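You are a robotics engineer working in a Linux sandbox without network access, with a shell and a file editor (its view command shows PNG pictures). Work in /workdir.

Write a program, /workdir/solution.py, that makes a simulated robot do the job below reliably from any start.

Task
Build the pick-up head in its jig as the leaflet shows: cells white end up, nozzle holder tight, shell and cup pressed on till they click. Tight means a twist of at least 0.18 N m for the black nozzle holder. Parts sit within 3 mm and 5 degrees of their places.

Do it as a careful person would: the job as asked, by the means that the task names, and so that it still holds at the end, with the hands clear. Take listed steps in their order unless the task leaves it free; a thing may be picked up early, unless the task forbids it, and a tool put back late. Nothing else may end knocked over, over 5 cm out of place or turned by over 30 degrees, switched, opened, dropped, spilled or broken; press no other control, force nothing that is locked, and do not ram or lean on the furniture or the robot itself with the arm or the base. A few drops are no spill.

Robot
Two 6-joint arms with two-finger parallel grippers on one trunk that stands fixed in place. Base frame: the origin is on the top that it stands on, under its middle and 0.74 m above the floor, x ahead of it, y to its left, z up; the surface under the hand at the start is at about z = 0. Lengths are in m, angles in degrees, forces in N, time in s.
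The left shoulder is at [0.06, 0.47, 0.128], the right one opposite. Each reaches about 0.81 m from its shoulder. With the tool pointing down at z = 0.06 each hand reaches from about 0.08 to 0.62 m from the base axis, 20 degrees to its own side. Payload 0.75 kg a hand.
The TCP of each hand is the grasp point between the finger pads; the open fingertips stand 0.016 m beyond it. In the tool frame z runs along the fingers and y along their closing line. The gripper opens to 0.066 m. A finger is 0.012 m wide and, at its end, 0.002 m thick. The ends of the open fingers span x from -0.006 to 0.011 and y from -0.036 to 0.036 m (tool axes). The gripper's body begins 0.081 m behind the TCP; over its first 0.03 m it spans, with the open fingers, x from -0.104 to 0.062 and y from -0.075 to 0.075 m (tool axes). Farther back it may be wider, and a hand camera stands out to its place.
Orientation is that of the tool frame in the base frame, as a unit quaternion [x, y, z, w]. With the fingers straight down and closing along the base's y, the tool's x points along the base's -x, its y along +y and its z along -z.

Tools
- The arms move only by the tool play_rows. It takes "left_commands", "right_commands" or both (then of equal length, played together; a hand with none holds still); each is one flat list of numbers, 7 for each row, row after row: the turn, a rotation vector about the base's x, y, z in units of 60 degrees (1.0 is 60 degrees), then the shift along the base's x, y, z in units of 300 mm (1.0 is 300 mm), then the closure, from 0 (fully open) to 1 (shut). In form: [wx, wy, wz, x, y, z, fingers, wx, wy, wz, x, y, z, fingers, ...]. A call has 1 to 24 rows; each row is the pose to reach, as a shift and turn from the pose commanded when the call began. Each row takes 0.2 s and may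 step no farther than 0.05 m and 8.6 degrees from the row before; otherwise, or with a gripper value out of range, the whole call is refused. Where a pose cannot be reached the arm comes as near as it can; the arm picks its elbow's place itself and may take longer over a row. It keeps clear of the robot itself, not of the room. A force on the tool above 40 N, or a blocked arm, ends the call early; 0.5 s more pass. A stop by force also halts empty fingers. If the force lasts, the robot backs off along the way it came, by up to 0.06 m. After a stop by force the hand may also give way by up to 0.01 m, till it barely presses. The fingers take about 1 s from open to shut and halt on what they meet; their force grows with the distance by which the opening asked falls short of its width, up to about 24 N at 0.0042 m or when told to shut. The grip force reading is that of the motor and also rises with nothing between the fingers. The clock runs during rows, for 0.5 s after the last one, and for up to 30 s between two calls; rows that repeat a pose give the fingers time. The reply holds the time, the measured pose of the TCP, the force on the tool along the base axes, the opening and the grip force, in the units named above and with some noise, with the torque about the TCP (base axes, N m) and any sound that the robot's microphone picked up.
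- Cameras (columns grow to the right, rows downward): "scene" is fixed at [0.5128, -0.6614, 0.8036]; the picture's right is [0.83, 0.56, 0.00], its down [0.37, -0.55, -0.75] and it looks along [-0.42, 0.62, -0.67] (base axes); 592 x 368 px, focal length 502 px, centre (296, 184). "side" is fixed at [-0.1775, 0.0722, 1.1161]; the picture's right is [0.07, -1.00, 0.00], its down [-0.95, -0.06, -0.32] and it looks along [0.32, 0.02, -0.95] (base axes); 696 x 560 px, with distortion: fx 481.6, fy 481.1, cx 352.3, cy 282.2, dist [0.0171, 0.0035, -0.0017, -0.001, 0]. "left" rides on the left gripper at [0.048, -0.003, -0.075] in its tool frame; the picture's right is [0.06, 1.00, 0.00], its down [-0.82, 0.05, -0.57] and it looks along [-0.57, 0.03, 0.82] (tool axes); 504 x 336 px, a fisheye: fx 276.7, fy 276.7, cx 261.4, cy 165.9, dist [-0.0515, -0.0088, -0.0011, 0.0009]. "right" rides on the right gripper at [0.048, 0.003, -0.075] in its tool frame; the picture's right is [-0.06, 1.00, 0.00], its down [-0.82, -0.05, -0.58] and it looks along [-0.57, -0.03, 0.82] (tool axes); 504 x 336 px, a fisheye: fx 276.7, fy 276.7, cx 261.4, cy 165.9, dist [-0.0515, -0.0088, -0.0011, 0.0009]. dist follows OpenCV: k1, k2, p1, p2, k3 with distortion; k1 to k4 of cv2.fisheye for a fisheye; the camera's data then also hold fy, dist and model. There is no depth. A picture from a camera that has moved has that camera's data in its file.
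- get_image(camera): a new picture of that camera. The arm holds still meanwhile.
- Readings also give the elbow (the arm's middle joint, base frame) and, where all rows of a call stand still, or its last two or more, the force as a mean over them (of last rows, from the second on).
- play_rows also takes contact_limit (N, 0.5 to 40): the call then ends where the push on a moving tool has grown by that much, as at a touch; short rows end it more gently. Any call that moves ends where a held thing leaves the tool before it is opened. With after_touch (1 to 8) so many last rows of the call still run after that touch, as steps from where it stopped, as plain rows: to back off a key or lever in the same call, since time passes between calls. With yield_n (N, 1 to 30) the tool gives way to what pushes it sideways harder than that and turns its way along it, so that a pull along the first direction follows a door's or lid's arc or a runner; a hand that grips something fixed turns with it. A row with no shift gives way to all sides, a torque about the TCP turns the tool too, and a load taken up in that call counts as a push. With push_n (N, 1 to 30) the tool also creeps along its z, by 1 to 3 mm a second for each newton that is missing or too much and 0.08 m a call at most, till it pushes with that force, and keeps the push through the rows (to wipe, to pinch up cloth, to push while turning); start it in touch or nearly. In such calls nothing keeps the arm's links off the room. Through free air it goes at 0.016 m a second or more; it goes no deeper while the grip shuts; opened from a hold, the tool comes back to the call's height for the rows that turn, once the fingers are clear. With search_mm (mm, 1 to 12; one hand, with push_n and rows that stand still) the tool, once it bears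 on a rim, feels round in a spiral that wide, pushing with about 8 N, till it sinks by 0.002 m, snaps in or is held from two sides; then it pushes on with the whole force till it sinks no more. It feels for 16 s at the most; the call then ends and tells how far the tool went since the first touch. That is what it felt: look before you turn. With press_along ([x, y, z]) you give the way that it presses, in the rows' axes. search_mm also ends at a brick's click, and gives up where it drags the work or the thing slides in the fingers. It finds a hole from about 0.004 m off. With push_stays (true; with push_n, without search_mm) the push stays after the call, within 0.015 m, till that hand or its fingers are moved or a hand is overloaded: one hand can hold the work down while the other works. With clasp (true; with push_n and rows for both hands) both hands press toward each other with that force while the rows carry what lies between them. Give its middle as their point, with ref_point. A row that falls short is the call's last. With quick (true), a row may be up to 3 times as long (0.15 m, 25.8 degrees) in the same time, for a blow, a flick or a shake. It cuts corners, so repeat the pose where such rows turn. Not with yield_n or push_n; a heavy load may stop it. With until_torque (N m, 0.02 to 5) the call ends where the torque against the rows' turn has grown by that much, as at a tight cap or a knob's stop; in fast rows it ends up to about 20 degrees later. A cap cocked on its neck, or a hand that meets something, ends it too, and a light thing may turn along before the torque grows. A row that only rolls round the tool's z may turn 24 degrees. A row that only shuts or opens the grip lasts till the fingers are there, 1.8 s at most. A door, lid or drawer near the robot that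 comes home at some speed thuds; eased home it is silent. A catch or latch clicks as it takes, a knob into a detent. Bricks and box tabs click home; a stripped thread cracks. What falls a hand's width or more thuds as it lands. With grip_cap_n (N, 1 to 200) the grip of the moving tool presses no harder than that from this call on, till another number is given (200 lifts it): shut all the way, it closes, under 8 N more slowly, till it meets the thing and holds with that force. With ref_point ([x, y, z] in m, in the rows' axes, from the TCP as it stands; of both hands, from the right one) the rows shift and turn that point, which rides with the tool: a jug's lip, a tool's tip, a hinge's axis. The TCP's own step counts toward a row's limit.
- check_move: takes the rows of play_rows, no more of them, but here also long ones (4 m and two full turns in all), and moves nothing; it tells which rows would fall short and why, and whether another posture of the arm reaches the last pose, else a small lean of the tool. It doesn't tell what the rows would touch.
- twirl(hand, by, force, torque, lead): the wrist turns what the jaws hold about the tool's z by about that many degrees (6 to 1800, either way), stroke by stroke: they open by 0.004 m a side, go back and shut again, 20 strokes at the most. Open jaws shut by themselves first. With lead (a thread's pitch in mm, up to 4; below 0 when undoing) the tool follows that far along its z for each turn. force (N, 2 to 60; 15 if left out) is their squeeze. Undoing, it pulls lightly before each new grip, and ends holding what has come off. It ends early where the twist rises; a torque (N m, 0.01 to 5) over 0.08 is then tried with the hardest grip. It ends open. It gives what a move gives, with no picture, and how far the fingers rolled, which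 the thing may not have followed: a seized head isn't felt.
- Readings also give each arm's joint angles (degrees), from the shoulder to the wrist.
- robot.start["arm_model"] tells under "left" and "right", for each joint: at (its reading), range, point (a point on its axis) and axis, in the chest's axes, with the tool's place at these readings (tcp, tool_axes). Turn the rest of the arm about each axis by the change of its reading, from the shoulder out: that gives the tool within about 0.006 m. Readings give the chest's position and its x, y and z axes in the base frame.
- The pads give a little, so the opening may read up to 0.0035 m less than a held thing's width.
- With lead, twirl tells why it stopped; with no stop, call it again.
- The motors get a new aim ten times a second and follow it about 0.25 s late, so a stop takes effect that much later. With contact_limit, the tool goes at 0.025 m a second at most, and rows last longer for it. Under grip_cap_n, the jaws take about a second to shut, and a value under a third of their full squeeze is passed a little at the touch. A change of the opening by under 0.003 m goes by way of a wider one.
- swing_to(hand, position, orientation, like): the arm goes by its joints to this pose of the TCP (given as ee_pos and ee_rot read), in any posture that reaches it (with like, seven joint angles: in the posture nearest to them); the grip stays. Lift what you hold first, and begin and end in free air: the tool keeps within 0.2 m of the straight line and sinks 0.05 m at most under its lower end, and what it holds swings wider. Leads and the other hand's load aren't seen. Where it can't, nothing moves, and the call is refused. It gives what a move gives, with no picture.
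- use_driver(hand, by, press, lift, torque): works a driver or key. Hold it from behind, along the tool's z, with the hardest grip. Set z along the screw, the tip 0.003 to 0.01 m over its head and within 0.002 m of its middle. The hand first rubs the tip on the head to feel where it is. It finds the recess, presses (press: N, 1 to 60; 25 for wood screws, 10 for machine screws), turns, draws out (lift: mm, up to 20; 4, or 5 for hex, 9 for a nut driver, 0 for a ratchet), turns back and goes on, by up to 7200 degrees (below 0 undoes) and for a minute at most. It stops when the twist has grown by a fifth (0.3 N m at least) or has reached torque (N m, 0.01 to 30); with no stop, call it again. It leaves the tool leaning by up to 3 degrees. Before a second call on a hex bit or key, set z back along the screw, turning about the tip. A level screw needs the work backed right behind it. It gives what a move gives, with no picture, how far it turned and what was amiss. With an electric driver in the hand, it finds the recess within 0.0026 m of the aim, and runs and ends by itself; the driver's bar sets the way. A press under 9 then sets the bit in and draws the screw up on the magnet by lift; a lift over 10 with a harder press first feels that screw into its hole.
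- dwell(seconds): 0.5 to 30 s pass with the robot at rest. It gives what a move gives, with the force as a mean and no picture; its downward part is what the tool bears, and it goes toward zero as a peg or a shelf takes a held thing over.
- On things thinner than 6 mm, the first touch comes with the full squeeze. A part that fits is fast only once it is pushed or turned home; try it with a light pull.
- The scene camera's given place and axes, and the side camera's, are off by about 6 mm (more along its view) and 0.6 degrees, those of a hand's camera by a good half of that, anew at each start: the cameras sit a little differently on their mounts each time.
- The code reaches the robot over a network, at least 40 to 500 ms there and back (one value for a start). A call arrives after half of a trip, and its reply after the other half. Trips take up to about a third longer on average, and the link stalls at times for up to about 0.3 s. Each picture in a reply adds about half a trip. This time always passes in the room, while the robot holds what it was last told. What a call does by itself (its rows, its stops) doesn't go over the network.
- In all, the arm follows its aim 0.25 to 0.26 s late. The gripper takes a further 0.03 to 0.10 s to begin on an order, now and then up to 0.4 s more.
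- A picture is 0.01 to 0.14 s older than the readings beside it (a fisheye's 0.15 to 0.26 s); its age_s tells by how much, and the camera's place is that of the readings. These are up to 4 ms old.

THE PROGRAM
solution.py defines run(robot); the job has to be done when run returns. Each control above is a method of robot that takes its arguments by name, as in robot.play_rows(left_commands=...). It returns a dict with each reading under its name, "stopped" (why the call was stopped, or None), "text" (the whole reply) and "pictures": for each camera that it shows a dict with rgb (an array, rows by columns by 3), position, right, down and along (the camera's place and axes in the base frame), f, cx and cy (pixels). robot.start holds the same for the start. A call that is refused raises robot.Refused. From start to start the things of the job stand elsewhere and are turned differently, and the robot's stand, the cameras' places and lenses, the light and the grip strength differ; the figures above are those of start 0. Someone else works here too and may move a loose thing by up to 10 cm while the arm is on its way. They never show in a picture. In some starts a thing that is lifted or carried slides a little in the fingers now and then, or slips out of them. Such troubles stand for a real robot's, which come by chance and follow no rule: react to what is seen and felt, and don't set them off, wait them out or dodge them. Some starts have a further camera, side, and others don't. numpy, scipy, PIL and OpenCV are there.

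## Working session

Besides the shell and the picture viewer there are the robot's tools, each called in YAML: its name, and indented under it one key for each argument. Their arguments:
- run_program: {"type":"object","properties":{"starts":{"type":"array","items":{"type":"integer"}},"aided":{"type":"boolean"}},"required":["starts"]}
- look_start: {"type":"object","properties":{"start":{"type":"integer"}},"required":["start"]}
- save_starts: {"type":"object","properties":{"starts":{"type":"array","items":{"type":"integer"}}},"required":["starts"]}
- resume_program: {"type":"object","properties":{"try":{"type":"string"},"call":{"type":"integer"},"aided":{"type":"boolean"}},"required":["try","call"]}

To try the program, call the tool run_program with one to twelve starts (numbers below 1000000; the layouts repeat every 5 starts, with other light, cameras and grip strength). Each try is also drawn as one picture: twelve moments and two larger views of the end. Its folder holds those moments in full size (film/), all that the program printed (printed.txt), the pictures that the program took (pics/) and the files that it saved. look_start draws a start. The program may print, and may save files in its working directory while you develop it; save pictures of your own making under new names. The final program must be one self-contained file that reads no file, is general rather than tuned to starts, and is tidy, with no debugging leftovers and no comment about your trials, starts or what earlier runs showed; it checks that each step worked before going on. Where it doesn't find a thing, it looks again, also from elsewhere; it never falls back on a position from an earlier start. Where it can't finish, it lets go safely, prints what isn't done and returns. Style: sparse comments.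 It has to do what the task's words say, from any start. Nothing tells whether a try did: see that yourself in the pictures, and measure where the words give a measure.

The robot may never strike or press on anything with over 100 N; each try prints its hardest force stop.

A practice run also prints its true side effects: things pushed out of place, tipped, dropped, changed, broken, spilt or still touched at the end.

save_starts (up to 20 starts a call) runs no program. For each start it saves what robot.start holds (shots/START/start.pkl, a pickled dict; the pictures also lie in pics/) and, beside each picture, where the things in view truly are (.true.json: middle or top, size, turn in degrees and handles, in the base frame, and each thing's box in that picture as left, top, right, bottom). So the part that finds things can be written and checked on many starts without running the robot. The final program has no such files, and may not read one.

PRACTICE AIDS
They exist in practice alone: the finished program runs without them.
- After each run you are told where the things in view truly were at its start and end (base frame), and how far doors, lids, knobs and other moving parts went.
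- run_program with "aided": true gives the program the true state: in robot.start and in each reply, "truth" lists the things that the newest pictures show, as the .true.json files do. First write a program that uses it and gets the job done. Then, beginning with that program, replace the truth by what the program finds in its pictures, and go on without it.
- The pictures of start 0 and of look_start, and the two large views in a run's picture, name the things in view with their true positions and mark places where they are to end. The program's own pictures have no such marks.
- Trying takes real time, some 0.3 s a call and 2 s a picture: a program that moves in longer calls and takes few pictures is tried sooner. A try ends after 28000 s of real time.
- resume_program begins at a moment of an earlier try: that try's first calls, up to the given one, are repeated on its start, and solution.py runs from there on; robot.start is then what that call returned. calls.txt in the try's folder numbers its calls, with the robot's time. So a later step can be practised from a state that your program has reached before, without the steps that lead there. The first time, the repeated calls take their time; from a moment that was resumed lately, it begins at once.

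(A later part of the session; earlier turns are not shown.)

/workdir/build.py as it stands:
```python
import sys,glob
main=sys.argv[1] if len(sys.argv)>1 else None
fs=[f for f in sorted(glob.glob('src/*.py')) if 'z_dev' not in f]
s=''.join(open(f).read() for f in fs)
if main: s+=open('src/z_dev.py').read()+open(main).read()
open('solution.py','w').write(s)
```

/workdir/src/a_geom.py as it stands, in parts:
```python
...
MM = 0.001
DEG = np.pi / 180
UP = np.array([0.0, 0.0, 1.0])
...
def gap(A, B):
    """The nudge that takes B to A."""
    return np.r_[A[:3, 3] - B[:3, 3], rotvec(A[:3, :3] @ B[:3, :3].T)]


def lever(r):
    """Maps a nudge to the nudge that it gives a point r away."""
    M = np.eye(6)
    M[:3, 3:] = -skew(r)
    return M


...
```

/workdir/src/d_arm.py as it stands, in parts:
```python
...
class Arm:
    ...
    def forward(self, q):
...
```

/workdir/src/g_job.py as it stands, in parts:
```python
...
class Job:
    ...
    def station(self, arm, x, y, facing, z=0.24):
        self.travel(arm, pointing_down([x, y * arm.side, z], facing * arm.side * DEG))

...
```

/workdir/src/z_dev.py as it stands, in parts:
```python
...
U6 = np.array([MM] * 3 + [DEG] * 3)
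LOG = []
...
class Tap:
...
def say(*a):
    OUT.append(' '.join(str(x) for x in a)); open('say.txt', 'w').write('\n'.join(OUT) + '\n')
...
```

View /workdir/v/a.png

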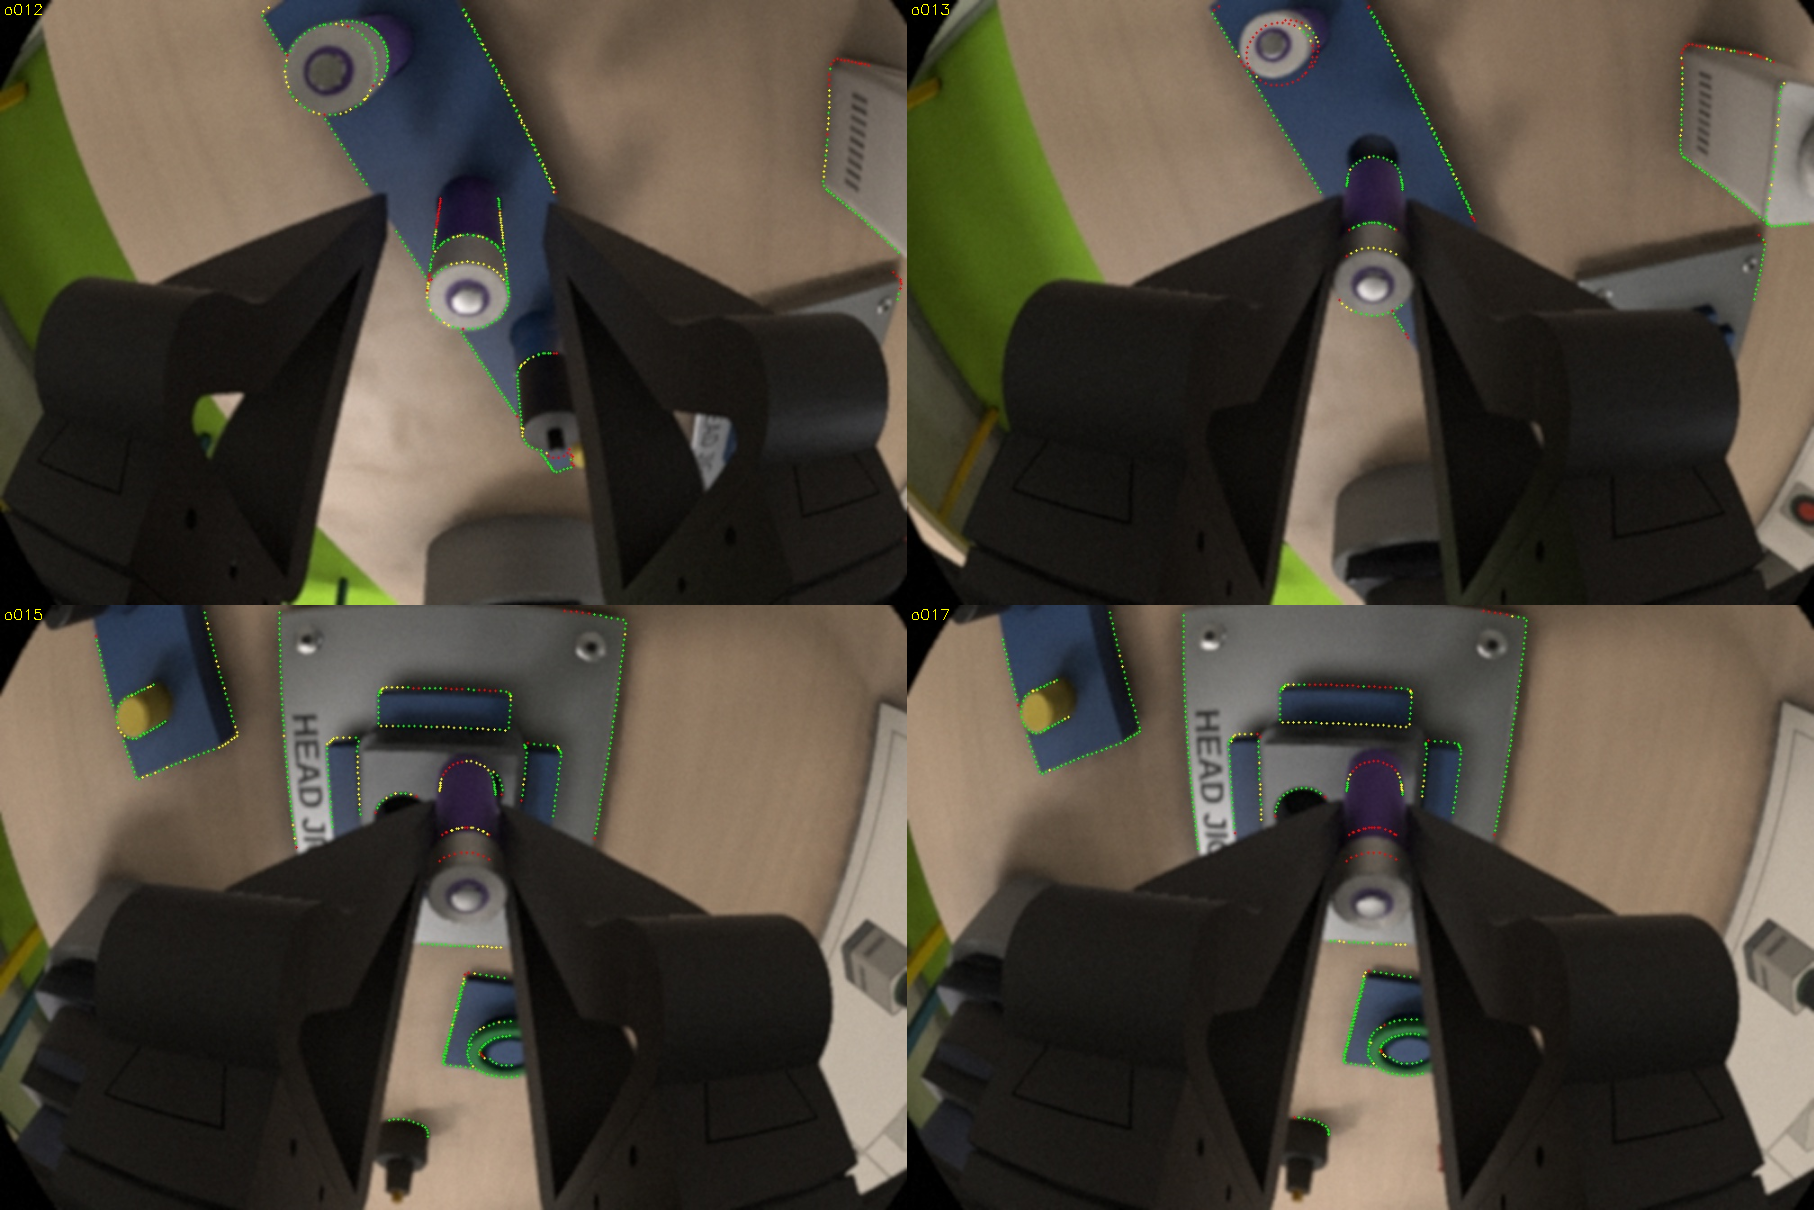

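```bash
cd /workdir; cat > x_id.py <<'E'
def run(robot):
    job = Job(Tap(robot)); arm = job.arms[0]; rng = np.random.default_rng(1)
    job.station(arm, .15, .1, -90, .12)
    cum = np.zeros(6); R = []
    def play(N):
        nonlocal cum
        arm.play([np.array(n) - cum for n in N]); cum = np.array(N[-1], float)
        return gap(arm.forward(arm.q)[0], T0)
    T0, J = arm.forward(arm.q)
    Z = lambda z: np.r_[0, 0, z * MM, 0, 0, 0]
    w = J @ np.array([1, 0, 0, 1.5, 0, 1.5]) * DEG; al = J @ np.array([1, -1, -1, 1.5, 1.5, 1.5]) * DEG
    band = J @ np.array([.6, 1.2, -1., 1., 1., 1.]) * DEG
    styles = dict(
        d3=[Z(12), Z(12) + w, Z(12) + w / 2, Z(12), Z(12), Z(8), Z(4), Z(0)],
        d8=[Z(12), Z(12) + w, Z(12) + w * .66, Z(12) + w * .33, Z(12)] + [Z(z) for z in np.linspace(10.5, 0, 8)],
        d25=[Z(25), Z(25) + w * 2, Z(25) + w, Z(25)] + [Z(z) for z in (20, 15, 10, 6, 3, 1.2, 0)],
        j1=[al * 2, al * 2, al * 0],
        j4=[al * 2, al * 2] + [al * t for t in (1.5, 1, .5, 0)],
        j12=[al * 2, al * 2] + [al * t for t in np.linspace(1.85, 0, 12)],
        je=[al * 2, al * 2] + [al * t for t in (1.2, .7, .4, .2, .1, .04, 0)],
        di10=[band * t * (-1) ** i for i, t in enumerate(np.linspace(1.6, 0, 10))],
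        di22=[band * t * (-1) ** i for i, t in enumerate(np.linspace(1.6, 0, 22))])
    for name, S in styles.items():
        for amp in (0, 1):
            E = []
            for k in range(7 + 3 * amp):
                c = np.r_[rng.uniform(-1, 1, 3) * MM * amp, 0, 0, 0]
                E.append(play([s + c for s in S + S[-1:]]) - c)
            E = np.array(E[1:]); foot = E @ lever(-UP * .04).T
            say(name, amp, 'mean', E.mean(0) / U6, 'footstd', foot.std(0)[:3] / MM, 'jstd', (np.linalg.solve(J, E.T)).std(1) / DEG)
    for step in (1, 2, 4):
        for rep in range(2):
            e0 = play(styles['d8']); o = []
            for k in range(1, 7):
                o.append((lever(-UP * .04) @ (play([Z(-step * k)] * 2) - e0 - Z(-step * k)))[:3] / MM)
            say('step', step, *np.round(o, 1))
    pickle.dump((robot.start, LOG), open('log.pkl', 'wb'))
E
python3 build.py x_id.py
```

```text
(no output)
```

run_program:
  starts: [0]

```text
start 0: the program ran to its end; ended at 524 s after 196 calls; force stops 0; side effects: none; picture: runs/011_start0/film.png
truly, at the start (base frame, m): purple cell middle [0.015, 0.256, 0.029], turned 103.0 degrees; purple cell middle [0.026, 0.212, 0.029], turned 103.0 degrees; small air pump middle [0.036, 0.168, 0.03], turned 103.0 degrees; yellow filter middle [0.046, 0.124, 0.016], turned 103.0 degrees; green seal ring middle [0.171, -0.023, 0.015], turned 82.0 degrees; white shell middle [0.164, 0.212, 0.035], turned -95.0 degrees; black nozzle holder middle [0.117, -0.131, 0.026], turned 128.0 degrees; red suction cup middle [0.211, -0.146, 0.009], turned 115.0 degrees; leaflet middle [0.439, -0.53, 0.133], turned -90.0 degrees; white sample box right lid wing middle [0.201, -0.499, 0.002],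 turned to 0.0 degrees (shut 90.0, open 0.0); white sample box right back ear middle [0.212, -0.6, 0.002], turned to 0.0 degrees (shut 90.0, open 0.0); white sample box right side middle [0.212, -0.702, 0.002], turned to -0.0 degrees (shut 90.0, open 0.0); white sample box lid middle [0.1, -0.502, 0.002], turned to -0.0 degrees (shut 90.0, open 0.0); white sample box lid flap middle [0.1, -0.41, 0.002], turned to 0.0 degrees (shut 90.0, open 0.0); white sample box back wall middle [0.1, -0.599, 0.002], turned to -0.0 degrees (shut 90.0, open 0.0); grey end plate middle [0.14, 0.09, 0.018], turned -90.0 degrees
truly, at the end (base frame, m): purple cell middle [0.015, 0.256, 0.029], turned 103.0 degrees; purple cell middle [0.026, 0.212, 0.029], turned 103.0 degrees; small air pump middle [0.036, 0.168, 0.03], turned 103.0 degrees; yellow filter middle [0.046, 0.124, 0.016], turned 103.0 degrees; green seal ring middle [0.171, -0.023, 0.015], turned 82.0 degrees; white shell middle [0.164, 0.212, 0.035], turned -95.0 degrees; black nozzle holder middle [0.117, -0.131, 0.026], turned 128.0 degrees; red suction cup middle [0.211, -0.146, 0.009], turned 115.0 degrees; grey end plate middle [0.14, 0.09, 0.018], turned -90.0 degrees; leaflet middle [0.439, -0.53, 0.133], turned -90.0 degrees; seal rest middle [0.171, -0.023, 0.008], turned -98.0 degrees; parts block middle [0.031, 0.19, 0.007], turned -77.0 degrees; white sample box right lid wing middle [0.201, -0.499, 0.002], turned to 0.0 degrees (shut 90.0, open 0.0); white sample box right back ear middle [0.212, -0.6, 0.002], turned to 0.0 degrees (shut 90.0, open 0.0); leaflet middle [0.425, -0.046, 0.133], turned -83.0 degrees; white sample box right side middle [0.212, -0.702, 0.002], turned to -0.0 degrees (shut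 90.0, open 0.0)
truly, parts that move: white sample box right lid wing turns from 90 (shut) to 0 (open) degrees: 0 at the start, 0 to 0 on the way, 0 at the end; white sample box right back ear turns from 90 (shut) to 0 (open) degrees: 0 at the start, 0 to 0 on the way, 0 at the end; white sample box right side turns from 90 (shut) to 0 (open) degrees: -0 at the start, -0 to -0 on the way, -0 at the end; white sample box lid turns from 90 (shut) to 0 (open) degrees: -0 at the start, -0 to -0 on the way, -0 at the end; white sample box lid flap turns from 90 (shut) to 0 (open) degrees: 0 at the start, 0 to 0 on the way, 0 at the end; white sample box back wall turns from 90 (shut) to 0 (open) degrees: -0 at the start, -0 to -0 on the way, -0 at the end
```

```bash
cd /workdir; cat runs/011_start0/say.txt
```

```text
d3 0 mean [-2.72 -6.97  0.88 -1.19  0.03 -0.29] footstd [0.57 0.72 0.75] jstd [0.09 0.03 0.15 0.06 0.12 0.2 ]
d3 1 mean [-2.95 -6.87  0.76 -1.17  0.13 -0.34] footstd [0.7  0.42 0.59] jstd [0.09 0.09 0.17 0.08 0.18 0.17]
d8 0 mean [-2.97 -6.65  0.55 -1.18  0.12 -0.25] footstd [0.69 0.42 0.48] jstd [0.07 0.03 0.12 0.07 0.07 0.12]
d8 1 mean [-2.73 -6.45  1.22 -1.12  0.13 -0.34] footstd [0.49 0.37 0.98] jstd [0.05 0.1  0.23 0.1  0.24 0.11]
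d25 0 mean [-2.6  -6.47  2.22 -1.28  0.04 -0.29] footstd [0.6  0.83 0.36] jstd [0.1  0.12 0.14 0.11 0.14 0.12]
d25 1 mean [-2.52 -6.61  1.95 -1.29 -0.06 -0.36] footstd [0.74 0.26 0.61] jstd [0.08 0.05 0.1  0.12 0.15 0.1 ]
j1 0 mean [-4.22 -6.42  2.55 -1.39  0.09 -0.14] footstd [0.69 0.89 1.  ] jstd [0.15 0.08 0.24 0.09 0.17 0.24]
j1 1 mean [-2.54 -6.69  1.7  -1.39  0.05 -0.2 ] footstd [1.13 1.05 1.43] jstd [0.15 0.22 0.31 0.11 0.24 0.21]
j4 0 mean [-3.7  -7.    1.72 -1.28  0.12 -0.29] footstd [0.69 0.48 0.81] jstd [0.1  0.09 0.13 0.11 0.17 0.14]
j4 1 mean [-3.27 -7.22  1.91 -1.28  0.13 -0.39] footstd [0.81 0.65 0.38] jstd [0.11 0.16 0.18 0.12 0.14 0.18]
j12 0 mean [-3.03 -6.85  1.62 -1.27  0.03 -0.29] footstd [0.61 0.47 0.61] jstd [0.07 0.1  0.14 0.16 0.12 0.15]
j12 1 mean [-3.45 -6.9   2.29 -1.35  0.23 -0.23] footstd [0.71 0.42 0.75] jstd [0.09 0.08 0.14 0.1  0.17 0.15]
je 0 mean [-3.4  -7.15  1.37 -1.34  0.2  -0.22] footstd [0.57 0.25 0.21] jstd [0.06 0.11 0.14 0.15 0.19 0.19]
je 1 mean [-3.71 -7.15  1.55 -1.35  0.14 -0.2 ] footstd [0.83 0.53 0.38] jstd [0.08 0.09 0.13 0.19 0.14 0.13]
di10 0 mean [-2.43 -5.35 -4.32 -0.38  0.08 -0.4 ] footstd [0.49 0.95 0.6 ] jstd [0.1  0.13 0.2  0.08 0.08 0.21]
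di10 1 mean [-1.95 -5.79 -5.2  -0.42  0.09 -0.39] footstd [0.72 0.65 0.58] jstd [0.14 0.07 0.14 0.09 0.12 0.19]
di22 0 mean [-2.72 -5.3  -4.82 -0.43  0.11 -0.46] footstd [0.54 0.62 0.51] jstd [0.08 0.08 0.09 0.08 0.14 0.09]
di22 1 mean [-2.7  -5.21 -4.55 -0.4   0.09 -0.41] footstd [0.71 0.46 0.77] jstd [0.11 0.14 0.13 0.08 0.12 0.11]
step 1 [-0.   0.1  0.2] [-0.1  0.3  1. ] [ 0.2 -0.1  1.5] [-0.2  0.8  0.7] [-0.1  0.6  1.3] [0.1 0.9 1.7]
step 1 [0.  0.1 0.7] [0.  0.1 1.1] [ 0.  -0.   1.8] [-0.2 -0.3  2.2] [-0.2 -0.2  3. ] [ 0.4 -0.3  2.1]
step 2 [ 0.5 -0.7  1.5] [ 0.6 -0.4  2.6] [ 0.6 -0.3  2.7] [ 0.6 -0.8  3.6] [ 0.7 -0.4  3.2] [ 1.  -0.4  2.6]
step 2 [-0.1 -0.1  0.9] [0.1 0.2 1. ] [ 0.4 -0.1  2.5] [ 0.7 -0.9  2. ] [ 0.5 -1.1  2.7] [0.4 0.2 1.9]
step 4 [ 0.2 -0.   1.9] [ 0.6 -0.8  3.3] [ 0.3 -0.8  3.9] [ 0.4 -0.8  4.7] [ 0.8 -0.9  4.2] [ 0.7 -0.8  4.7]
step 4 [ 0.5 -1.1  1.9] [ 0.6 -0.8  2.8] [ 0.7 -0.4  1.4] [ 0.8 -0.2  1.1] [ 0.9 -0.3  1.9] [ 1.3 -1.2  2.4]
```

```bash
cd /workdir; ls; wc -l src/*.py; cat build.py; cat src/a_geom.py src/b_shapes.py
```

```text
ba.pkl
ba.py
ba0.pkl
build.py
cam.py
errm.py
explore.py
fing.py
jigba.py
kin.py
lst.py
mont.py
pics
replay.py
runs
shots
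solution.py
src
start0
t1.py
t2.py
t3.py
v
x_cell.py
x_id.py
x_survey.py
   79 src/a_geom.py
  110 src/b_shapes.py
  166 src/c_view.py
  177 src/d_arm.py
  250 src/e_map.py
   80 src/f_room.py
  169 src/g_job.py
   35 src/z_dev.py
 1066 total
import sys,glob
main=sys.argv[1] if len(sys.argv)>1 else None
fs=[f for f in sorted(glob.glob('src/*.py')) if 'z_dev' not in f]
s=''.join(open(f).read() for f in fs)
if main: s+=open('src/z_dev.py').read()+open(main).read()
open('solution.py','w').write(s)
"""Builds the pick-up head: cells, pump, shell, filter, seal ring, nozzle holder and cup.

The parts are tracked as solid models in the hand cameras. Every picture refines a map of the
parts and a model of how far each hand truly is from its readings.
"""
from collections import namedtuple

import cv2
import numpy as np
from scipy.spatial.transform import Rotation

MM = 0.001
DEG = np.pi / 180
UP = np.array([0.0, 0.0, 1.0])


def skew(v):
    return np.array([[0, -v[2], v[1]], [v[2], 0, -v[0]], [-v[1], v[0], 0]])


def rot(w):
    angle = np.linalg.norm(w)
    if angle < 1e-12:
        return np.eye(3)
    k = skew(np.asarray(w) / angle)
    return np.eye(3) + np.sin(angle) * k + (1 - np.cos(angle)) * k @ k


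def rotvec(R):
    return Rotation.from_matrix(R).as_rotvec()


def unit(v):
    return v / (np.linalg.norm(v, axis=-1, keepdims=True) + 1e-12)


def wrap(angle, period=2 * np.pi):
    return (angle + period / 2) % period - period / 2


def frame(p=(0, 0, 0), R=np.eye(3)):
    T = np.eye(4)
    T[:3, :3], T[:3, 3] = R, p
    return T


def inv(T):
    return frame(-T[:3, :3].T @ T[:3, 3], T[:3, :3].T)


def apply(T, X):
    return np.asarray(X) @ T[:3, :3].T + T[:3, 3]


def nudged(T, d):
    """T shifted by d[:3] and turned about its own origin by d[3:], in the outer axes."""
    return frame(T[:3, 3] + d[:3], rot(d[3:]) @ T[:3, :3])


def gap(A, B):
    """The nudge that takes B to A."""
    return np.r_[A[:3, 3] - B[:3, 3], rotvec(A[:3, :3] @ B[:3, :3].T)]


def lever(r):
    """Maps a nudge to the nudge that it gives a point r away."""
    M = np.eye(6)
    M[:3, 3:] = -skew(r)
    return M


def standing(x, y, yaw=0.0, z=0.0):
    return frame([x, y, z], rot(UP * yaw))


def heading(T):
    return np.arctan2(T[1, 0], T[0, 0])


# Colours under the light that gives the table its colour here.
COLOURS = dict(table=(168, 138, 112), steel=(112, 109, 105), grey=(122, 119, 116), blue=(40, 60, 96),
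               hole=(14, 13, 13), white=(178, 171, 165), purple=(78, 38, 118), black=(36, 34, 31),
               yellow=(172, 147, 52), green=(45, 115, 60), red=(140, 47, 30), brass=(150, 108, 28),
               navy=(26, 36, 56), bore=(50, 46, 42))
MATERIALS = list(COLOURS)


def tone(rgb):
    """Log brightness and two log colour ratios."""
    v = np.log(np.asarray(rgb, np.float32) + 10)
    return np.stack([v.mean(-1), v[..., 0] - v[..., 1], v[..., 2] - v[..., 1]], -1)


PLAIN_TABLE = tone((165, 138, 115))
TABLE, WHITE = MATERIALS.index("table"), MATERIALS.index("white")
TONES = tone(list(COLOURS.values()))
SPREADS = np.c_[np.full(len(TONES), 0.4), np.repeat(0.06 + 0.17 * np.hypot(*TONES[:, 1:].T)[:, None], 2, 1)]
SPREADS[[MATERIALS.index(m) for m in ("steel", "bore")], 0] = 0.6
SPREADS[[MATERIALS.index(m) for m in ("hole", "black", "bore")], 1:] = 0.12
SPREADS[TABLE] = 0.5, 0.075, 0.075


class Solid:
    """An upright prism or cone with a rounded rectangle for its section; sizes are given in mm."""

    def __init__(self, material, z0, z1, r, r_top=None, half=(0, 0), at=(0, 0), bore=0, sunk=False):
        self.material = MATERIALS.index(material)
        self.z0, self.z1, self.r = z0 * MM, z1 * MM, r * MM
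        self.slope = 0.0 if r_top is None else (r_top - r) / (z1 - z0)
        self.half, self.at = np.array(half) * MM, np.array(at) * MM
        self.bore, self.flat = bore * MM, z1 - z0 < 0.3
        self.rims = (self.z1,) if self.flat or sunk else (self.z1, self.z0)
        a = np.linspace(0, 2 * np.pi, 24 if r else 4, endpoint=False)
        n = np.c_[np.cos(a), np.sin(a)]
        self.normals = np.vstack([np.c_[n, np.full(len(n), -self.slope)], UP, -UP])
        self.limits = np.r_[n @ self.at + abs(n) @ self.half + self.r - self.slope * self.z0, self.z1, -self.z0]
        self.middle = np.r_[self.at, (self.z0 + self.z1) / 2]
        self.reach = np.hypot(np.hypot(*self.half) + max(self.r, self.radius(self.z1)), (self.z1 - self.z0) / 2)

    def radius(self, z):
        return self.r + self.slope * (z - self.z0)

    def distance(self, X):
        side = np.linalg.norm((abs(X[..., :2] - self.at) - self.half).clip(0), axis=-1) - self.radius(X[..., 2].clip(self.z0, self.z1))
        end = np.maximum(self.z0 - X[..., 2], X[..., 2] - self.z1)
        return np.hypot(side.clip(0), end.clip(0)) + np.maximum(side, end).clip(None, 0)

    def cast(self, eye, rays):
        """Distance along each ray to this solid, and whether it meets an end face."""
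        depth, on_end = np.full(len(rays), np.inf), np.zeros(len(rays), bool)
        to = self.middle - eye
        near = np.flatnonzero(to @ to - (rays @ to) ** 2 < self.reach ** 2 * 1.05)
        if len(near):
            rate = rays[near] @ self.normals.T
            t = (self.limits - self.normals @ eye) / np.where(abs(rate) < 1e-9, 1e-9, rate)
            enter, leave = np.where(rate < -1e-9, t, -np.inf), np.where(rate < -1e-9, np.inf, t).min(1)
            first = enter.max(1)
            inside = [np.hypot(*(eye + rays[near] * t[:, None])[:, :2].T) < self.bore for t in (first, leave.clip(-9, 9))]
            depth[near] = np.where((first < leave) & (first > 0) & ~(inside[0] & inside[1]), first, np.inf)
            on_end[near] = enter.argmax(1) >= len(self.normals) - 2
        return depth, on_end

    def edges(self, eye, step):
        """Points and tangents along the rims and along the outline seen from the eye."""
        signs = np.array([[1, 1], [-1, 1], [-1, -1], [1, -1]])
        spine, normal = [], []
        arcs = int(self.radius(self.middle[2]) * np.pi / 2 / step + 0.7)
        for k in range(4):
            a, b = signs[k - 1] * self.half, signs[k] * self.half
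            count = int(np.linalg.norm(b - a) / step)
            spine += [a + (b - a) * ((np.arange(count) + 0.5) / max(count, 1))[:, None], np.tile(b, (arcs, 1))]
            normal += [np.full(count, k), k + (np.arange(arcs) + 0.5) / max(arcs, 1)]
        spine, a = np.vstack(spine) + self.at, np.concatenate(normal) * np.pi / 2
        n = np.c_[np.cos(a), np.sin(a)]
        rims = [(self.radius(z), z) for z in self.rims] + [(self.bore, z) for z in self.rims if self.bore]
        points = [np.c_[spine + n * r, np.full(len(n), z)] for r, z in rims]
        tangents = [np.c_[-n[:, 1], n[:, 0], 0 * a]] * len(rims)
        count = int((self.z1 - self.z0) / step)
        if count:
            a = (np.arange(180) + 0.5) * 2 * DEG
            n = np.c_[np.cos(a), np.sin(a)]
            spine = self.at + np.sign(n) * self.half
            facing = ((eye[:2] - spine) * n).sum(1) > self.radius(eye[2])
            z = self.z0 + (self.z1 - self.z0) * (np.arange(count) + 0.5) / count
            for i in np.flatnonzero(facing != np.roll(facing, 1)):
                points.append(np.c_[spine[i] + n[i] * self.radius(z)[:, None], z])
                tangents.append(np.tile(unit(np.r_[n[i] * self.slope, 1]), (count, 1)))
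        return np.vstack(points), np.vstack(tangents)




SHAPES = {
    "jig": [Solid("steel", 0, 8, 0, half=(49.6, 59.6), sunk=True)]
    + [Solid("blue", 8, 16.2, 0, half=(4.85, 17.9), at=(s * 28.45, 0)) for s in (-1, 1)]
    + [Solid("blue", 8, 16.2, 0, half=(17.9, 4.85), at=(0, s * 28.45)) for s in (-1, 1)],
    "end plate": [Solid("grey", 0, 13, 4.5, half=(18.5, 18.5), sunk=True), Solid("grey", 13, 19.2, 0, half=(20.2, 20.2), sunk=True),
                  Solid("hole", 19.2, 19.25, 7.26, at=(9.6, 9.5)), Solid("hole", 19.2, 19.25, 7.26, at=(9.6, -9.5)),
                  Solid("hole", 19.2, 19.25, 8.0, at=(-9.4, 0))],
    "rack": [Solid("blue", 0, 13, 0, half=(90, 19.9))],
    "rest": [Solid("blue", 0, 4, 0, half=(29.8, 25)), Solid("blue", 4, 12, 14), Solid("blue", 12, 16, 9)],
    "cell": [Solid("purple", 0, 39.5, 7.1), Solid("white", 39.5, 49.2, 7.1)],
    "pump": [Solid("navy", 0, 26.6, 7.7), Solid("black", 26.6, 46, 7.7), Solid("black", 46, 52, 2.5)],
    "shell": [Solid("white", 0, 56.1, 4.5, half=(18.4, 18.4)), Solid("white", 56.1, 70, 12.3), Solid("bore", 70, 70.05, 7.2)],
    "filter": [Solid("yellow", 0, 24, 7)],
    "seal ring": [Solid("green", 0.6, 4.4, 17.8, bore=12.8)],
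    "nozzle holder": [Solid("black", 0, 22, 16.2), Solid("black", 22, 44.2, 8.6, 7.2), Solid("brass", 44.2, 51, 3.3)],
    "cup": [Solid("red", 0, 9.2, 7.1), Solid("red", 9.2, 18, 7.1, 8.4)],
}
```

```bash
cd /workdir; cat src/c_view.py src/d_arm.py
```

```text
class View:
    """One picture, its lens and the pose of its camera."""

    def __init__(self, picture):
        self.rgb = picture["rgb"]
        axes = np.array([picture["right"], picture["down"], picture["along"]], float).T
        self.pose = frame(picture["position"], Rotation.from_matrix(axes).as_matrix())
        self.focal = np.array([picture["f"], picture.get("fy", picture["f"])])
        self.centre = np.array([picture["cx"], picture["cy"]])
        self.k = np.r_[picture.get("dist", []), np.zeros(5)]
        self.fisheye = picture.get("model") == "fisheye"
        self.smooth = cv2.GaussianBlur(self.rgb.astype(np.float32), (0, 0), 0.7)
        self.clear = np.zeros(self.rgb.shape[:2], np.uint8)
        self.clear[3:-3, 3:-3] = 1
        if self.fisheye:
            rows, cols = np.indices(self.clear.shape)
            self.clear[np.hypot(cols - self.centre[0], rows - self.centre[1]) > 0.93 * self.focal[0]] = 0
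        self.tones = tone(self.smooth)
        self.tones -= self.table_cast().astype(np.float32)

    def table_cast(self):
        """How the table's tone in this picture differs from the usual one."""
        off = self.tones[::4, ::4][self.clear[::4, ::4] > 0] - PLAIN_TABLE
        cast = np.zeros(3)
        for width in (0.2, 0.12, 0.07, 0.05):
            near = (np.hypot(*(off - cast)[:, 1:].T) < width) & (abs(off[:, 0]) < 0.6)
            if near.sum() > 50:
                cast = np.median(off[near], 0)
        return cast

    def pixels(self, X):
        """Pixels of points given in the camera's axes."""
        k = self.k
        if self.fisheye:
            r = np.hypot(X[..., 0], X[..., 1]) + 1e-12
            t = np.minimum(np.arctan2(r, X[..., 2]), 1.4)
            s = t * t
            bent = t * (1 + s * (k[0] + s * (k[1] + s * (k[2] + s * k[3]))))
            return X[..., :2] * (bent / r)[..., None] * self.focal + self.centre
        x, y = np.moveaxis(X[..., :2] / np.maximum(X[..., 2:], 1e-3), -1, 0)
        s = np.minimum(x * x + y * y, 2)
        g = 1 + s * (k[0] + s * (k[1] + s * k[4]))
        bent = [x * g + 2 * k[2] * x * y + k[3] * (s + 2 * x * x), y * g + k[2] * (s + 2 * y * y) + 2 * k[3] * x * y]
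        return np.stack(bent, -1) * self.focal + self.centre

    def project(self, X):
        return self.pixels(apply(inv(self.pose), X))

    def rays(self, uv):
        aim = (np.asarray(uv, float) - self.centre) / self.focal
        m = aim
        for _ in range(6):
            t = np.linalg.norm(m, axis=-1, keepdims=True) + 1e-12
            X = np.concatenate([m * np.sin(t) / t, np.cos(t)] if self.fisheye else [m, np.ones_like(t)], -1)
            m = m + aim - (self.pixels(X) - self.centre) / self.focal
        return unit(X) @ self.pose[:3, :3].T

    def ground(self, uv, z):
        ray, eye = self.rays(uv), self.pose[:3, 3]
        return eye + ray * ((z - eye[2]) / np.minimum(ray[..., 2], -1e-3))[..., None]

    @staticmethod
    def sample(image, uv, mode=cv2.INTER_LINEAR):
        if not uv.size:
            return np.zeros(uv.shape[:-1] + image.shape[2:], image.dtype)
        count = uv.size // 2
        grid = np.resize(np.clip(uv, -9, 9999).astype(np.float32), (count // 256 + 1, 256, 2))
        values = cv2.remap(image, grid, None, mode).reshape((-1,) + image.shape[2:])
        return values[:count].reshape(uv.shape[:-1] + image.shape[2:])

    def sees(self, uv):
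        return self.sample(self.clear, uv, cv2.INTER_NEAREST) > 0

    def normals(self, X, tangents):
        uv = self.project(X)
        t = unit(self.project(X + 1e-4 * tangents) - uv)
        return uv, np.stack([-t[..., 1], t[..., 0]], -1)

    def slopes(self, X, normals, origin):
        """How far each point goes along its normal in the picture for a nudge about the origin."""
        uv = self.project(X)
        g = np.stack([((self.project(X + 1e-5 * e) - uv) * normals).sum(1) / 1e-5 for e in np.eye(3)], 1)
        return np.c_[g, np.cross(X - origin, g)]


def likeness(tones, material):
    return np.exp(-0.5 * (((tones - TONES[material]) / SPREADS[material]) ** 2).sum(-1))


def contrast(tones, inner, outer):
    """From 1 where the tones are those of the inner material to -1 where they are the outer one's."""
    a, b = likeness(tones, inner), likeness(tones, outer)
    return (a - b) / (a + b + 0.01)


class Edges:
    """The visible edges of a body, with the materials that lie on their two sides."""

    def __init__(self, view, body, others=(), spacing=3.0):
        eye = view.pose[:3, 3]
        near = apply(inv(body.pose), eye)
        found = [s.edges(near, spacing * np.linalg.norm(s.middle - near) / view.focal[0]) for s in body.solids]
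        self.view = view
        self.local, self.tangents = (np.vstack(part) for part in zip(*found))
        self.source = np.concatenate([np.full(len(X), i) for i, (X, _) in enumerate(found)])
        self.inner = self.outer = self.outward = self.source
        self.keep(view.sees(view.project(self.placed(body.pose)[0])))
        X, t = self.placed(body.pose)
        uv, n = view.normals(X, t)
        rays = view.rays(np.vstack([uv - 1.8 * n, uv + 1.8 * n, uv]))
        solids = [(b, s) for b in [body] + [b for b in others if b is not body] for s in b.solids]
        depth, hit, on_end = np.full(len(rays), np.inf), np.full(len(rays), -1), np.zeros(len(rays), bool)
        for i, (b, solid) in enumerate(solids):
            d, end = solid.cast(apply(inv(b.pose), eye), rays @ b.pose[:3, :3])
            nearer = d < depth
            depth[nearer], hit[nearer], on_end[nearer] = d[nearer], i, end[nearer]
        depth, hit, on_end = (a.reshape(3, -1) for a in (depth, hit, on_end))
        self.inner, self.outer = np.array([s.material for _, s in solids] + [0])[hit[:2]]
        own = hit[:2] == self.source
        self.outward = own[0] * 1.0 - own[1]
        ahead = np.linalg.norm(X - eye, axis=1) - depth
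        crease = (self.inner == WHITE) & own.all(0) & (on_end[0] != on_end[1])
        distinct = (((TONES[self.inner] - TONES[self.outer]) / SPREADS[self.inner]) ** 2).sum(1) > 2
        self.keep(own.any(0) & (ahead[2] < 2 * MM) & (own | (ahead[:2] < 4 * MM)).all(0) & (distinct | crease))

    def __len__(self):
        return len(self.local)

    def keep(self, mask):
        for name in ("local", "tangents", "source", "inner", "outer", "outward"):
            setattr(self, name, getattr(self, name)[mask])

    def placed(self, pose):
        return apply(pose, self.local), self.tangents @ pose[:3, :3].T

    def agreement(self, pose, nudges, side=2.0):
        """How well the picture shows these edges for each nudge of the body's pose."""
        view = self.view
        R = Rotation.from_rotvec(nudges[:, 3:]).as_matrix() @ pose[:3, :3]
        X = self.local @ R.transpose(0, 2, 1) + (pose[:3, 3] + nudges[:, :3])[:, None]
        uv, n = view.normals(X, self.tangents @ R.transpose(0, 2, 1))
        a, b = (contrast(view.sample(view.tones, uv + s * n), self.inner, self.outer) for s in (-side, side))
        telling = self.inner != self.outer
        seen = view.sees(uv) & telling
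        return ((a - b) / 2 * seen).sum(-1) / np.maximum(seen.sum(-1), 0.7 * telling.sum() + 2)

    def measure(self, pose, width):
        """The best matching edge in the picture within width pixels: place, normal and weight."""
        view = self.view
        uv, n = view.normals(*self.placed(pose))
        s = np.arange(-width - 2, width + 2.01, 0.5)
        line = uv[:, None] + s[:, None] * n[:, None]
        rgb, tones = view.sample(view.smooth, line), view.sample(view.tones, line)
        inner, outer = self.inner[:, None], self.outer[:, None]
        side, same = contrast(tones, inner, outer), likeness(tones, inner) ** 0.3
        match = np.where(inner == outer, 0.6 * same[:, :-8] * same[:, 8:], (side[:, :-8] - side[:, 8:]) / 2)
        slope = np.linalg.norm(rgb[:, 2:] - rgb[:, :-2], axis=-1)
        a, b, c = slope[:, 2:-4], slope[:, 3:-3], slope[:, 4:-2]
        s, clear = s[4:-4], view.sees(line)
        merit = match.clip(0) * b / (b + 7) * (b >= a) * (b > c) * clear[:, :-8] * clear[:, 8:]
        pick = np.arange(len(uv)), (merit * np.exp(-0.5 * (s / width) ** 2)).argmax(1)
        a, b, c = a[pick], b[pick], c[pick]
        offset = s[pick[1]] + (0.25 * (a - c) / np.minimum(a - 2 * b + c, -1e-6)).clip(-0.25, 0.25)
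        return uv + offset[:, None] * n, n, np.where(merit[pick] > 0.12, merit[pick], 0)




DOWN = np.diag([-1.0, 1.0, -1.0])
JOINTS = [0, 1, 3, 4, 5, 6]
FRICTION = np.array([0.13, 0.8, 0.35, 0.18, 0.3, 0.15]) * DEG
FULL_OPENING = 0.066
TIP = 0.0165
# The left finger's outline in tool axes, from its pad: outer edge, end, inner edge, then the linkage behind.
FINGER = np.array([[18.7, 21.6, -30], [9.7, 0.2, 16.8], [-0.4, -0.1, 16.1], [-21, 5.7, -40],
                   [-27, 7, -55], [-30, 60, -60], [24, 40, -52], [27, 25, -38]]) * MM


class Trouble(Exception):
    pass


class Arm:
    """Moves one arm by its joints, and keeps the model of where its hand truly is."""

    def __init__(self, robot, name):
        self.robot, self.name = robot, name
        model, chest = robot.start["arm_model"][name], np.array(robot.start["chest position"])
        self.points = np.array(model["point"])[JOINTS] + chest
        self.shoulder = self.points[1]
        self.side = np.sign(self.shoulder[1])
        # The right arm counts some joints the other way round.
        self.sense = np.array([self.side, 1, 1, self.side, 1, self.side])
        self.home = np.radians(model["at"])[JOINTS] * self.sense
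        self.limits = np.radians(model["range"])[JOINTS]
        self.axes = unit(np.array(model["axis"])[JOINTS]) * self.sense[:, None]
        self.tool = frame(model["tcp"] + chest, Rotation.from_matrix(np.array(model["tool_axes"]).T).as_matrix())
        self.offsets, self.shift, self.slack = np.zeros(6), np.zeros(3), np.zeros(6)
        self.lead = np.zeros(6)
        self.closure, self.load = 0.0, None
        self.read(robot.start)
        camera = inv(self.forward(self.q)[0]) @ View(robot.start["pictures"][name]).pose
        self.mount = frame([0.048, -0.003 * self.side, -0.075], camera[:3, :3])

    def read(self, reply):
        self.reply = reply
        pose = frame(reply[self.name + "_ee_pos"], Rotation.from_quat(reply[self.name + "_ee_rot"]).as_matrix())
        self.q = self.inverse(pose, np.radians(reply[self.name + "_joint angles"])[JOINTS] * self.sense)[0]
        self.opening = reply[self.name + "_opening"]
        self.force = np.array(reply[self.name + "_wrist_force"])

    def forward(self, q):
        T, points, axes = np.eye(4), [], []
        for angle, point, axis in zip(q - self.home, self.points, self.axes):
            points.append(apply(T, point)), axes.append(T[:3, :3] @ axis)
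            R = rot(axis * angle)
            T = T @ frame(point - R @ point, R)
        T = T @ self.tool
        return T, np.vstack([np.cross(axes, T[:3, 3] - np.array(points)).T, np.transpose(axes)])

    def inverse(self, pose, q):
        for _ in range(30):
            T, J = self.forward(q)
            miss = gap(pose, T)
            if abs(miss).max() < 1e-6:
                break
            step = np.linalg.solve(J.T @ J + 1e-6 * np.eye(6), J.T @ miss)
            q = q + step * min(1, 0.5 / abs(step).max())
        return q, abs(miss).max() < 1e-4

    def true_pose(self, q):
        return nudged(self.forward(q + self.offsets)[0], self.slack + np.r_[self.shift, 0, 0, 0])

    @property
    def pose(self):
        return self.true_pose(self.q)

    def joints_for(self, pose, near=None):
        """The joint readings at which the hand truly has this pose; None if it is out of reach."""
        if near is None:
            away = pose[:3, 3] - self.shoulder
            swing = -np.arctan2(away[1], away[0])
            near = np.array([swing, 0.2, 1.8, 0, 1.2, wrap(swing + heading(pose) + np.pi)])
        q, found = self.inverse(nudged(pose, -self.slack - np.r_[self.shift, 0, 0, 0]), near + self.offsets)
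        q = q - self.offsets
        inside = (q > self.limits[:, 0] + 3 * DEG).all() and (q < self.limits[:, 1] - 3 * DEG).all()
        return q if found and inside and q[2] > 22 * DEG else None

    def line(self, start, end, step):
        """Joint readings along a straight line between two sets of them."""
        a, b = self.forward(start)[0], self.forward(end)[0]
        count = int(max(np.linalg.norm(b[:3, 3] - a[:3, 3]) / step, abs(end - start)[[0, 3, 4, 5]].max() / (6 * DEG),
                        abs((end - start) @ [1, 0, 0, 0, 0, -1]) / (7 * DEG))) + 1
        path = []
        for t in np.arange(1, count + 1) / count:
            q = start + t * (end - start)
            path.append(self.inverse(frame(a[:3, 3] + t * (b - a)[:3, 3], self.forward(q)[0][:3, :3]), q)[0])
        return path

    def play(self, nudges, **options):
        rows = [np.r_[d[3:] / (60 * DEG), d[:3] / 0.3, self.closure] for d in nudges]
        before = self.q
        self.read(self.robot.play_rows(**{self.name + "_commands": np.ravel(rows).tolist()}, **options))
        moved = self.q - before
        self.lead = np.where(abs(moved) > 0.25 * DEG, np.sign(moved) * FRICTION, self.lead)
        return self.reply

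    def follow(self, path, **options):
        """Goes through these joint readings, with each aim led by what the joint's friction takes."""
        while path:
            sent = self.forward(self.q + self.lead)[0]
            aim, last, before, nudges, way = self.q + self.lead, self.q, sent, [], np.zeros(6)
            while path and len(nudges) < 20:
                q = path.pop(0)
                moving = abs(q - last) > 0.1 * DEG
                way, last = np.where(moving, np.sign(q - last), way), np.where(moving, q, last)
                aim = np.where(way != 0, q + way * FRICTION, aim)
                T = self.forward(aim)[0]
                d = gap(T, before)
                parts = int(max(np.linalg.norm(d[:3]) / 0.048, np.linalg.norm(d[3:]) / (8.4 * DEG))) + 1
                nudges += [gap(nudged(before, d * k / parts), sent) for k in range(1, parts + 1)]
                before = T
                if np.linalg.norm(nudges[-1][3:]) > 150 * DEG:
                    break
            self.play(nudges + nudges[-1:], **options)
            if self.reply["stopped"]:
                break
            self.lead = np.where(abs(aim - self.q) < FRICTION + 0.3 * DEG, aim - self.q, self.lead)
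        return not self.reply["stopped"]

    def glide(self, *poses, step=0.03, **options):
        """Goes in straight lines through true poses; tells whether it got there without a stop."""
        path = [self.q]
        for pose in poses:
            q = self.joints_for(pose, path[-1])
            if q is None:
                raise Trouble(f"the {self.name} arm cannot reach {pose[:3, 3].round(3)}")
            path += self.line(path[-1], q, step)
        return self.follow(path[1:], **options)

    def grip(self, opening, force=200):
        self.closure = float(np.clip(1 - opening / FULL_OPENING, 0, 1))
        self.play(np.zeros((3, 6)), grip_cap_n=force)

    def picture(self):
        view = View(self.robot.get_image(camera=self.name)["pictures"][self.name])
        view.arm, view.q, view.opening = self, self.q, self.opening
        return view

    def fingers(self, opening):
        return [(FINGER + [0, opening / 2, 0]) * [1, s, 1] for s in (-1, 1)]

    def mask_fingers(self, view):
        mask = np.zeros_like(view.clear)
        for corners in self.fingers(view.opening):
            X = np.linspace(corners, np.roll(corners, -1, 0), 6).transpose(1, 0, 2).reshape(-1, 3)
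            cv2.fillPoly(mask, [view.pixels(apply(inv(self.mount), X)).round().astype(np.int32)], 1)
        mask[300:] = mask[170:, :100] = mask[170:, 420:] = 1
        view.clear[cv2.dilate(mask, np.ones((7, 7))) > 0] = 0

    def calibrate(self, views):
        """Finds how the camera sits on the hand from where the fingers' edges show."""
        nominal, d = self.mount, np.zeros(6)
        prior = np.diag(np.r_[4 * MM, 4 * MM, 6 * MM, np.full(3, 0.4 * DEG)] ** -2.0) * 4
        spans = [(0, np.linspace(0.3, 0.95, 14)), (1, np.linspace(0.2, 0.8, 6)), (2, np.linspace(0.04, 0.7, 16))]
        for width in (22, 14, 8, 5, 3, 2, 2):
            A, b = prior.copy(), -prior @ d
            for view in views:
                view.pose = nudged(nominal, d)
                X, t = (np.vstack(part) for part in zip(*[
                    (c[i] + (c[i + 1] - c[i]) * along[:, None], np.tile((c[i + 1] - c[i]) * s, (len(along), 1)))
                    for s, c in zip((-1, 1), self.fingers(view.opening)) for i, along in spans]))
                uv, n = view.normals(X, unit(t))
                s = np.arange(-width - 1, width + 1.01, 0.25)
                shade = view.sample(view.smooth, uv[:, None] + s[:, None] * n[:, None]).mean(-1)
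                rise = (shade[:, 4:] - shade[:, :-4]) * (shade[:, :-4] < 110)
                weight = (rise - 0.7 * rise.max(1, keepdims=True)).clip(0) * (abs(s[2:-2] - s[2:-2][rise.argmax(1), None]) < 1.3)
                miss = weight @ s[2:-2] / (weight.sum(1) + 1e-9)
                weight = (rise.max(1) > 8) / (1 + (miss / (width / 4)) ** 2) * 2 / width
                J = -view.slopes(X, n, view.pose[:3, 3])
                A, b = A + J.T @ (J * weight[:, None]), b + J.T @ (weight * miss)
            d = d + np.linalg.solve(A, b)
        self.mount = nudged(nominal, d)
```

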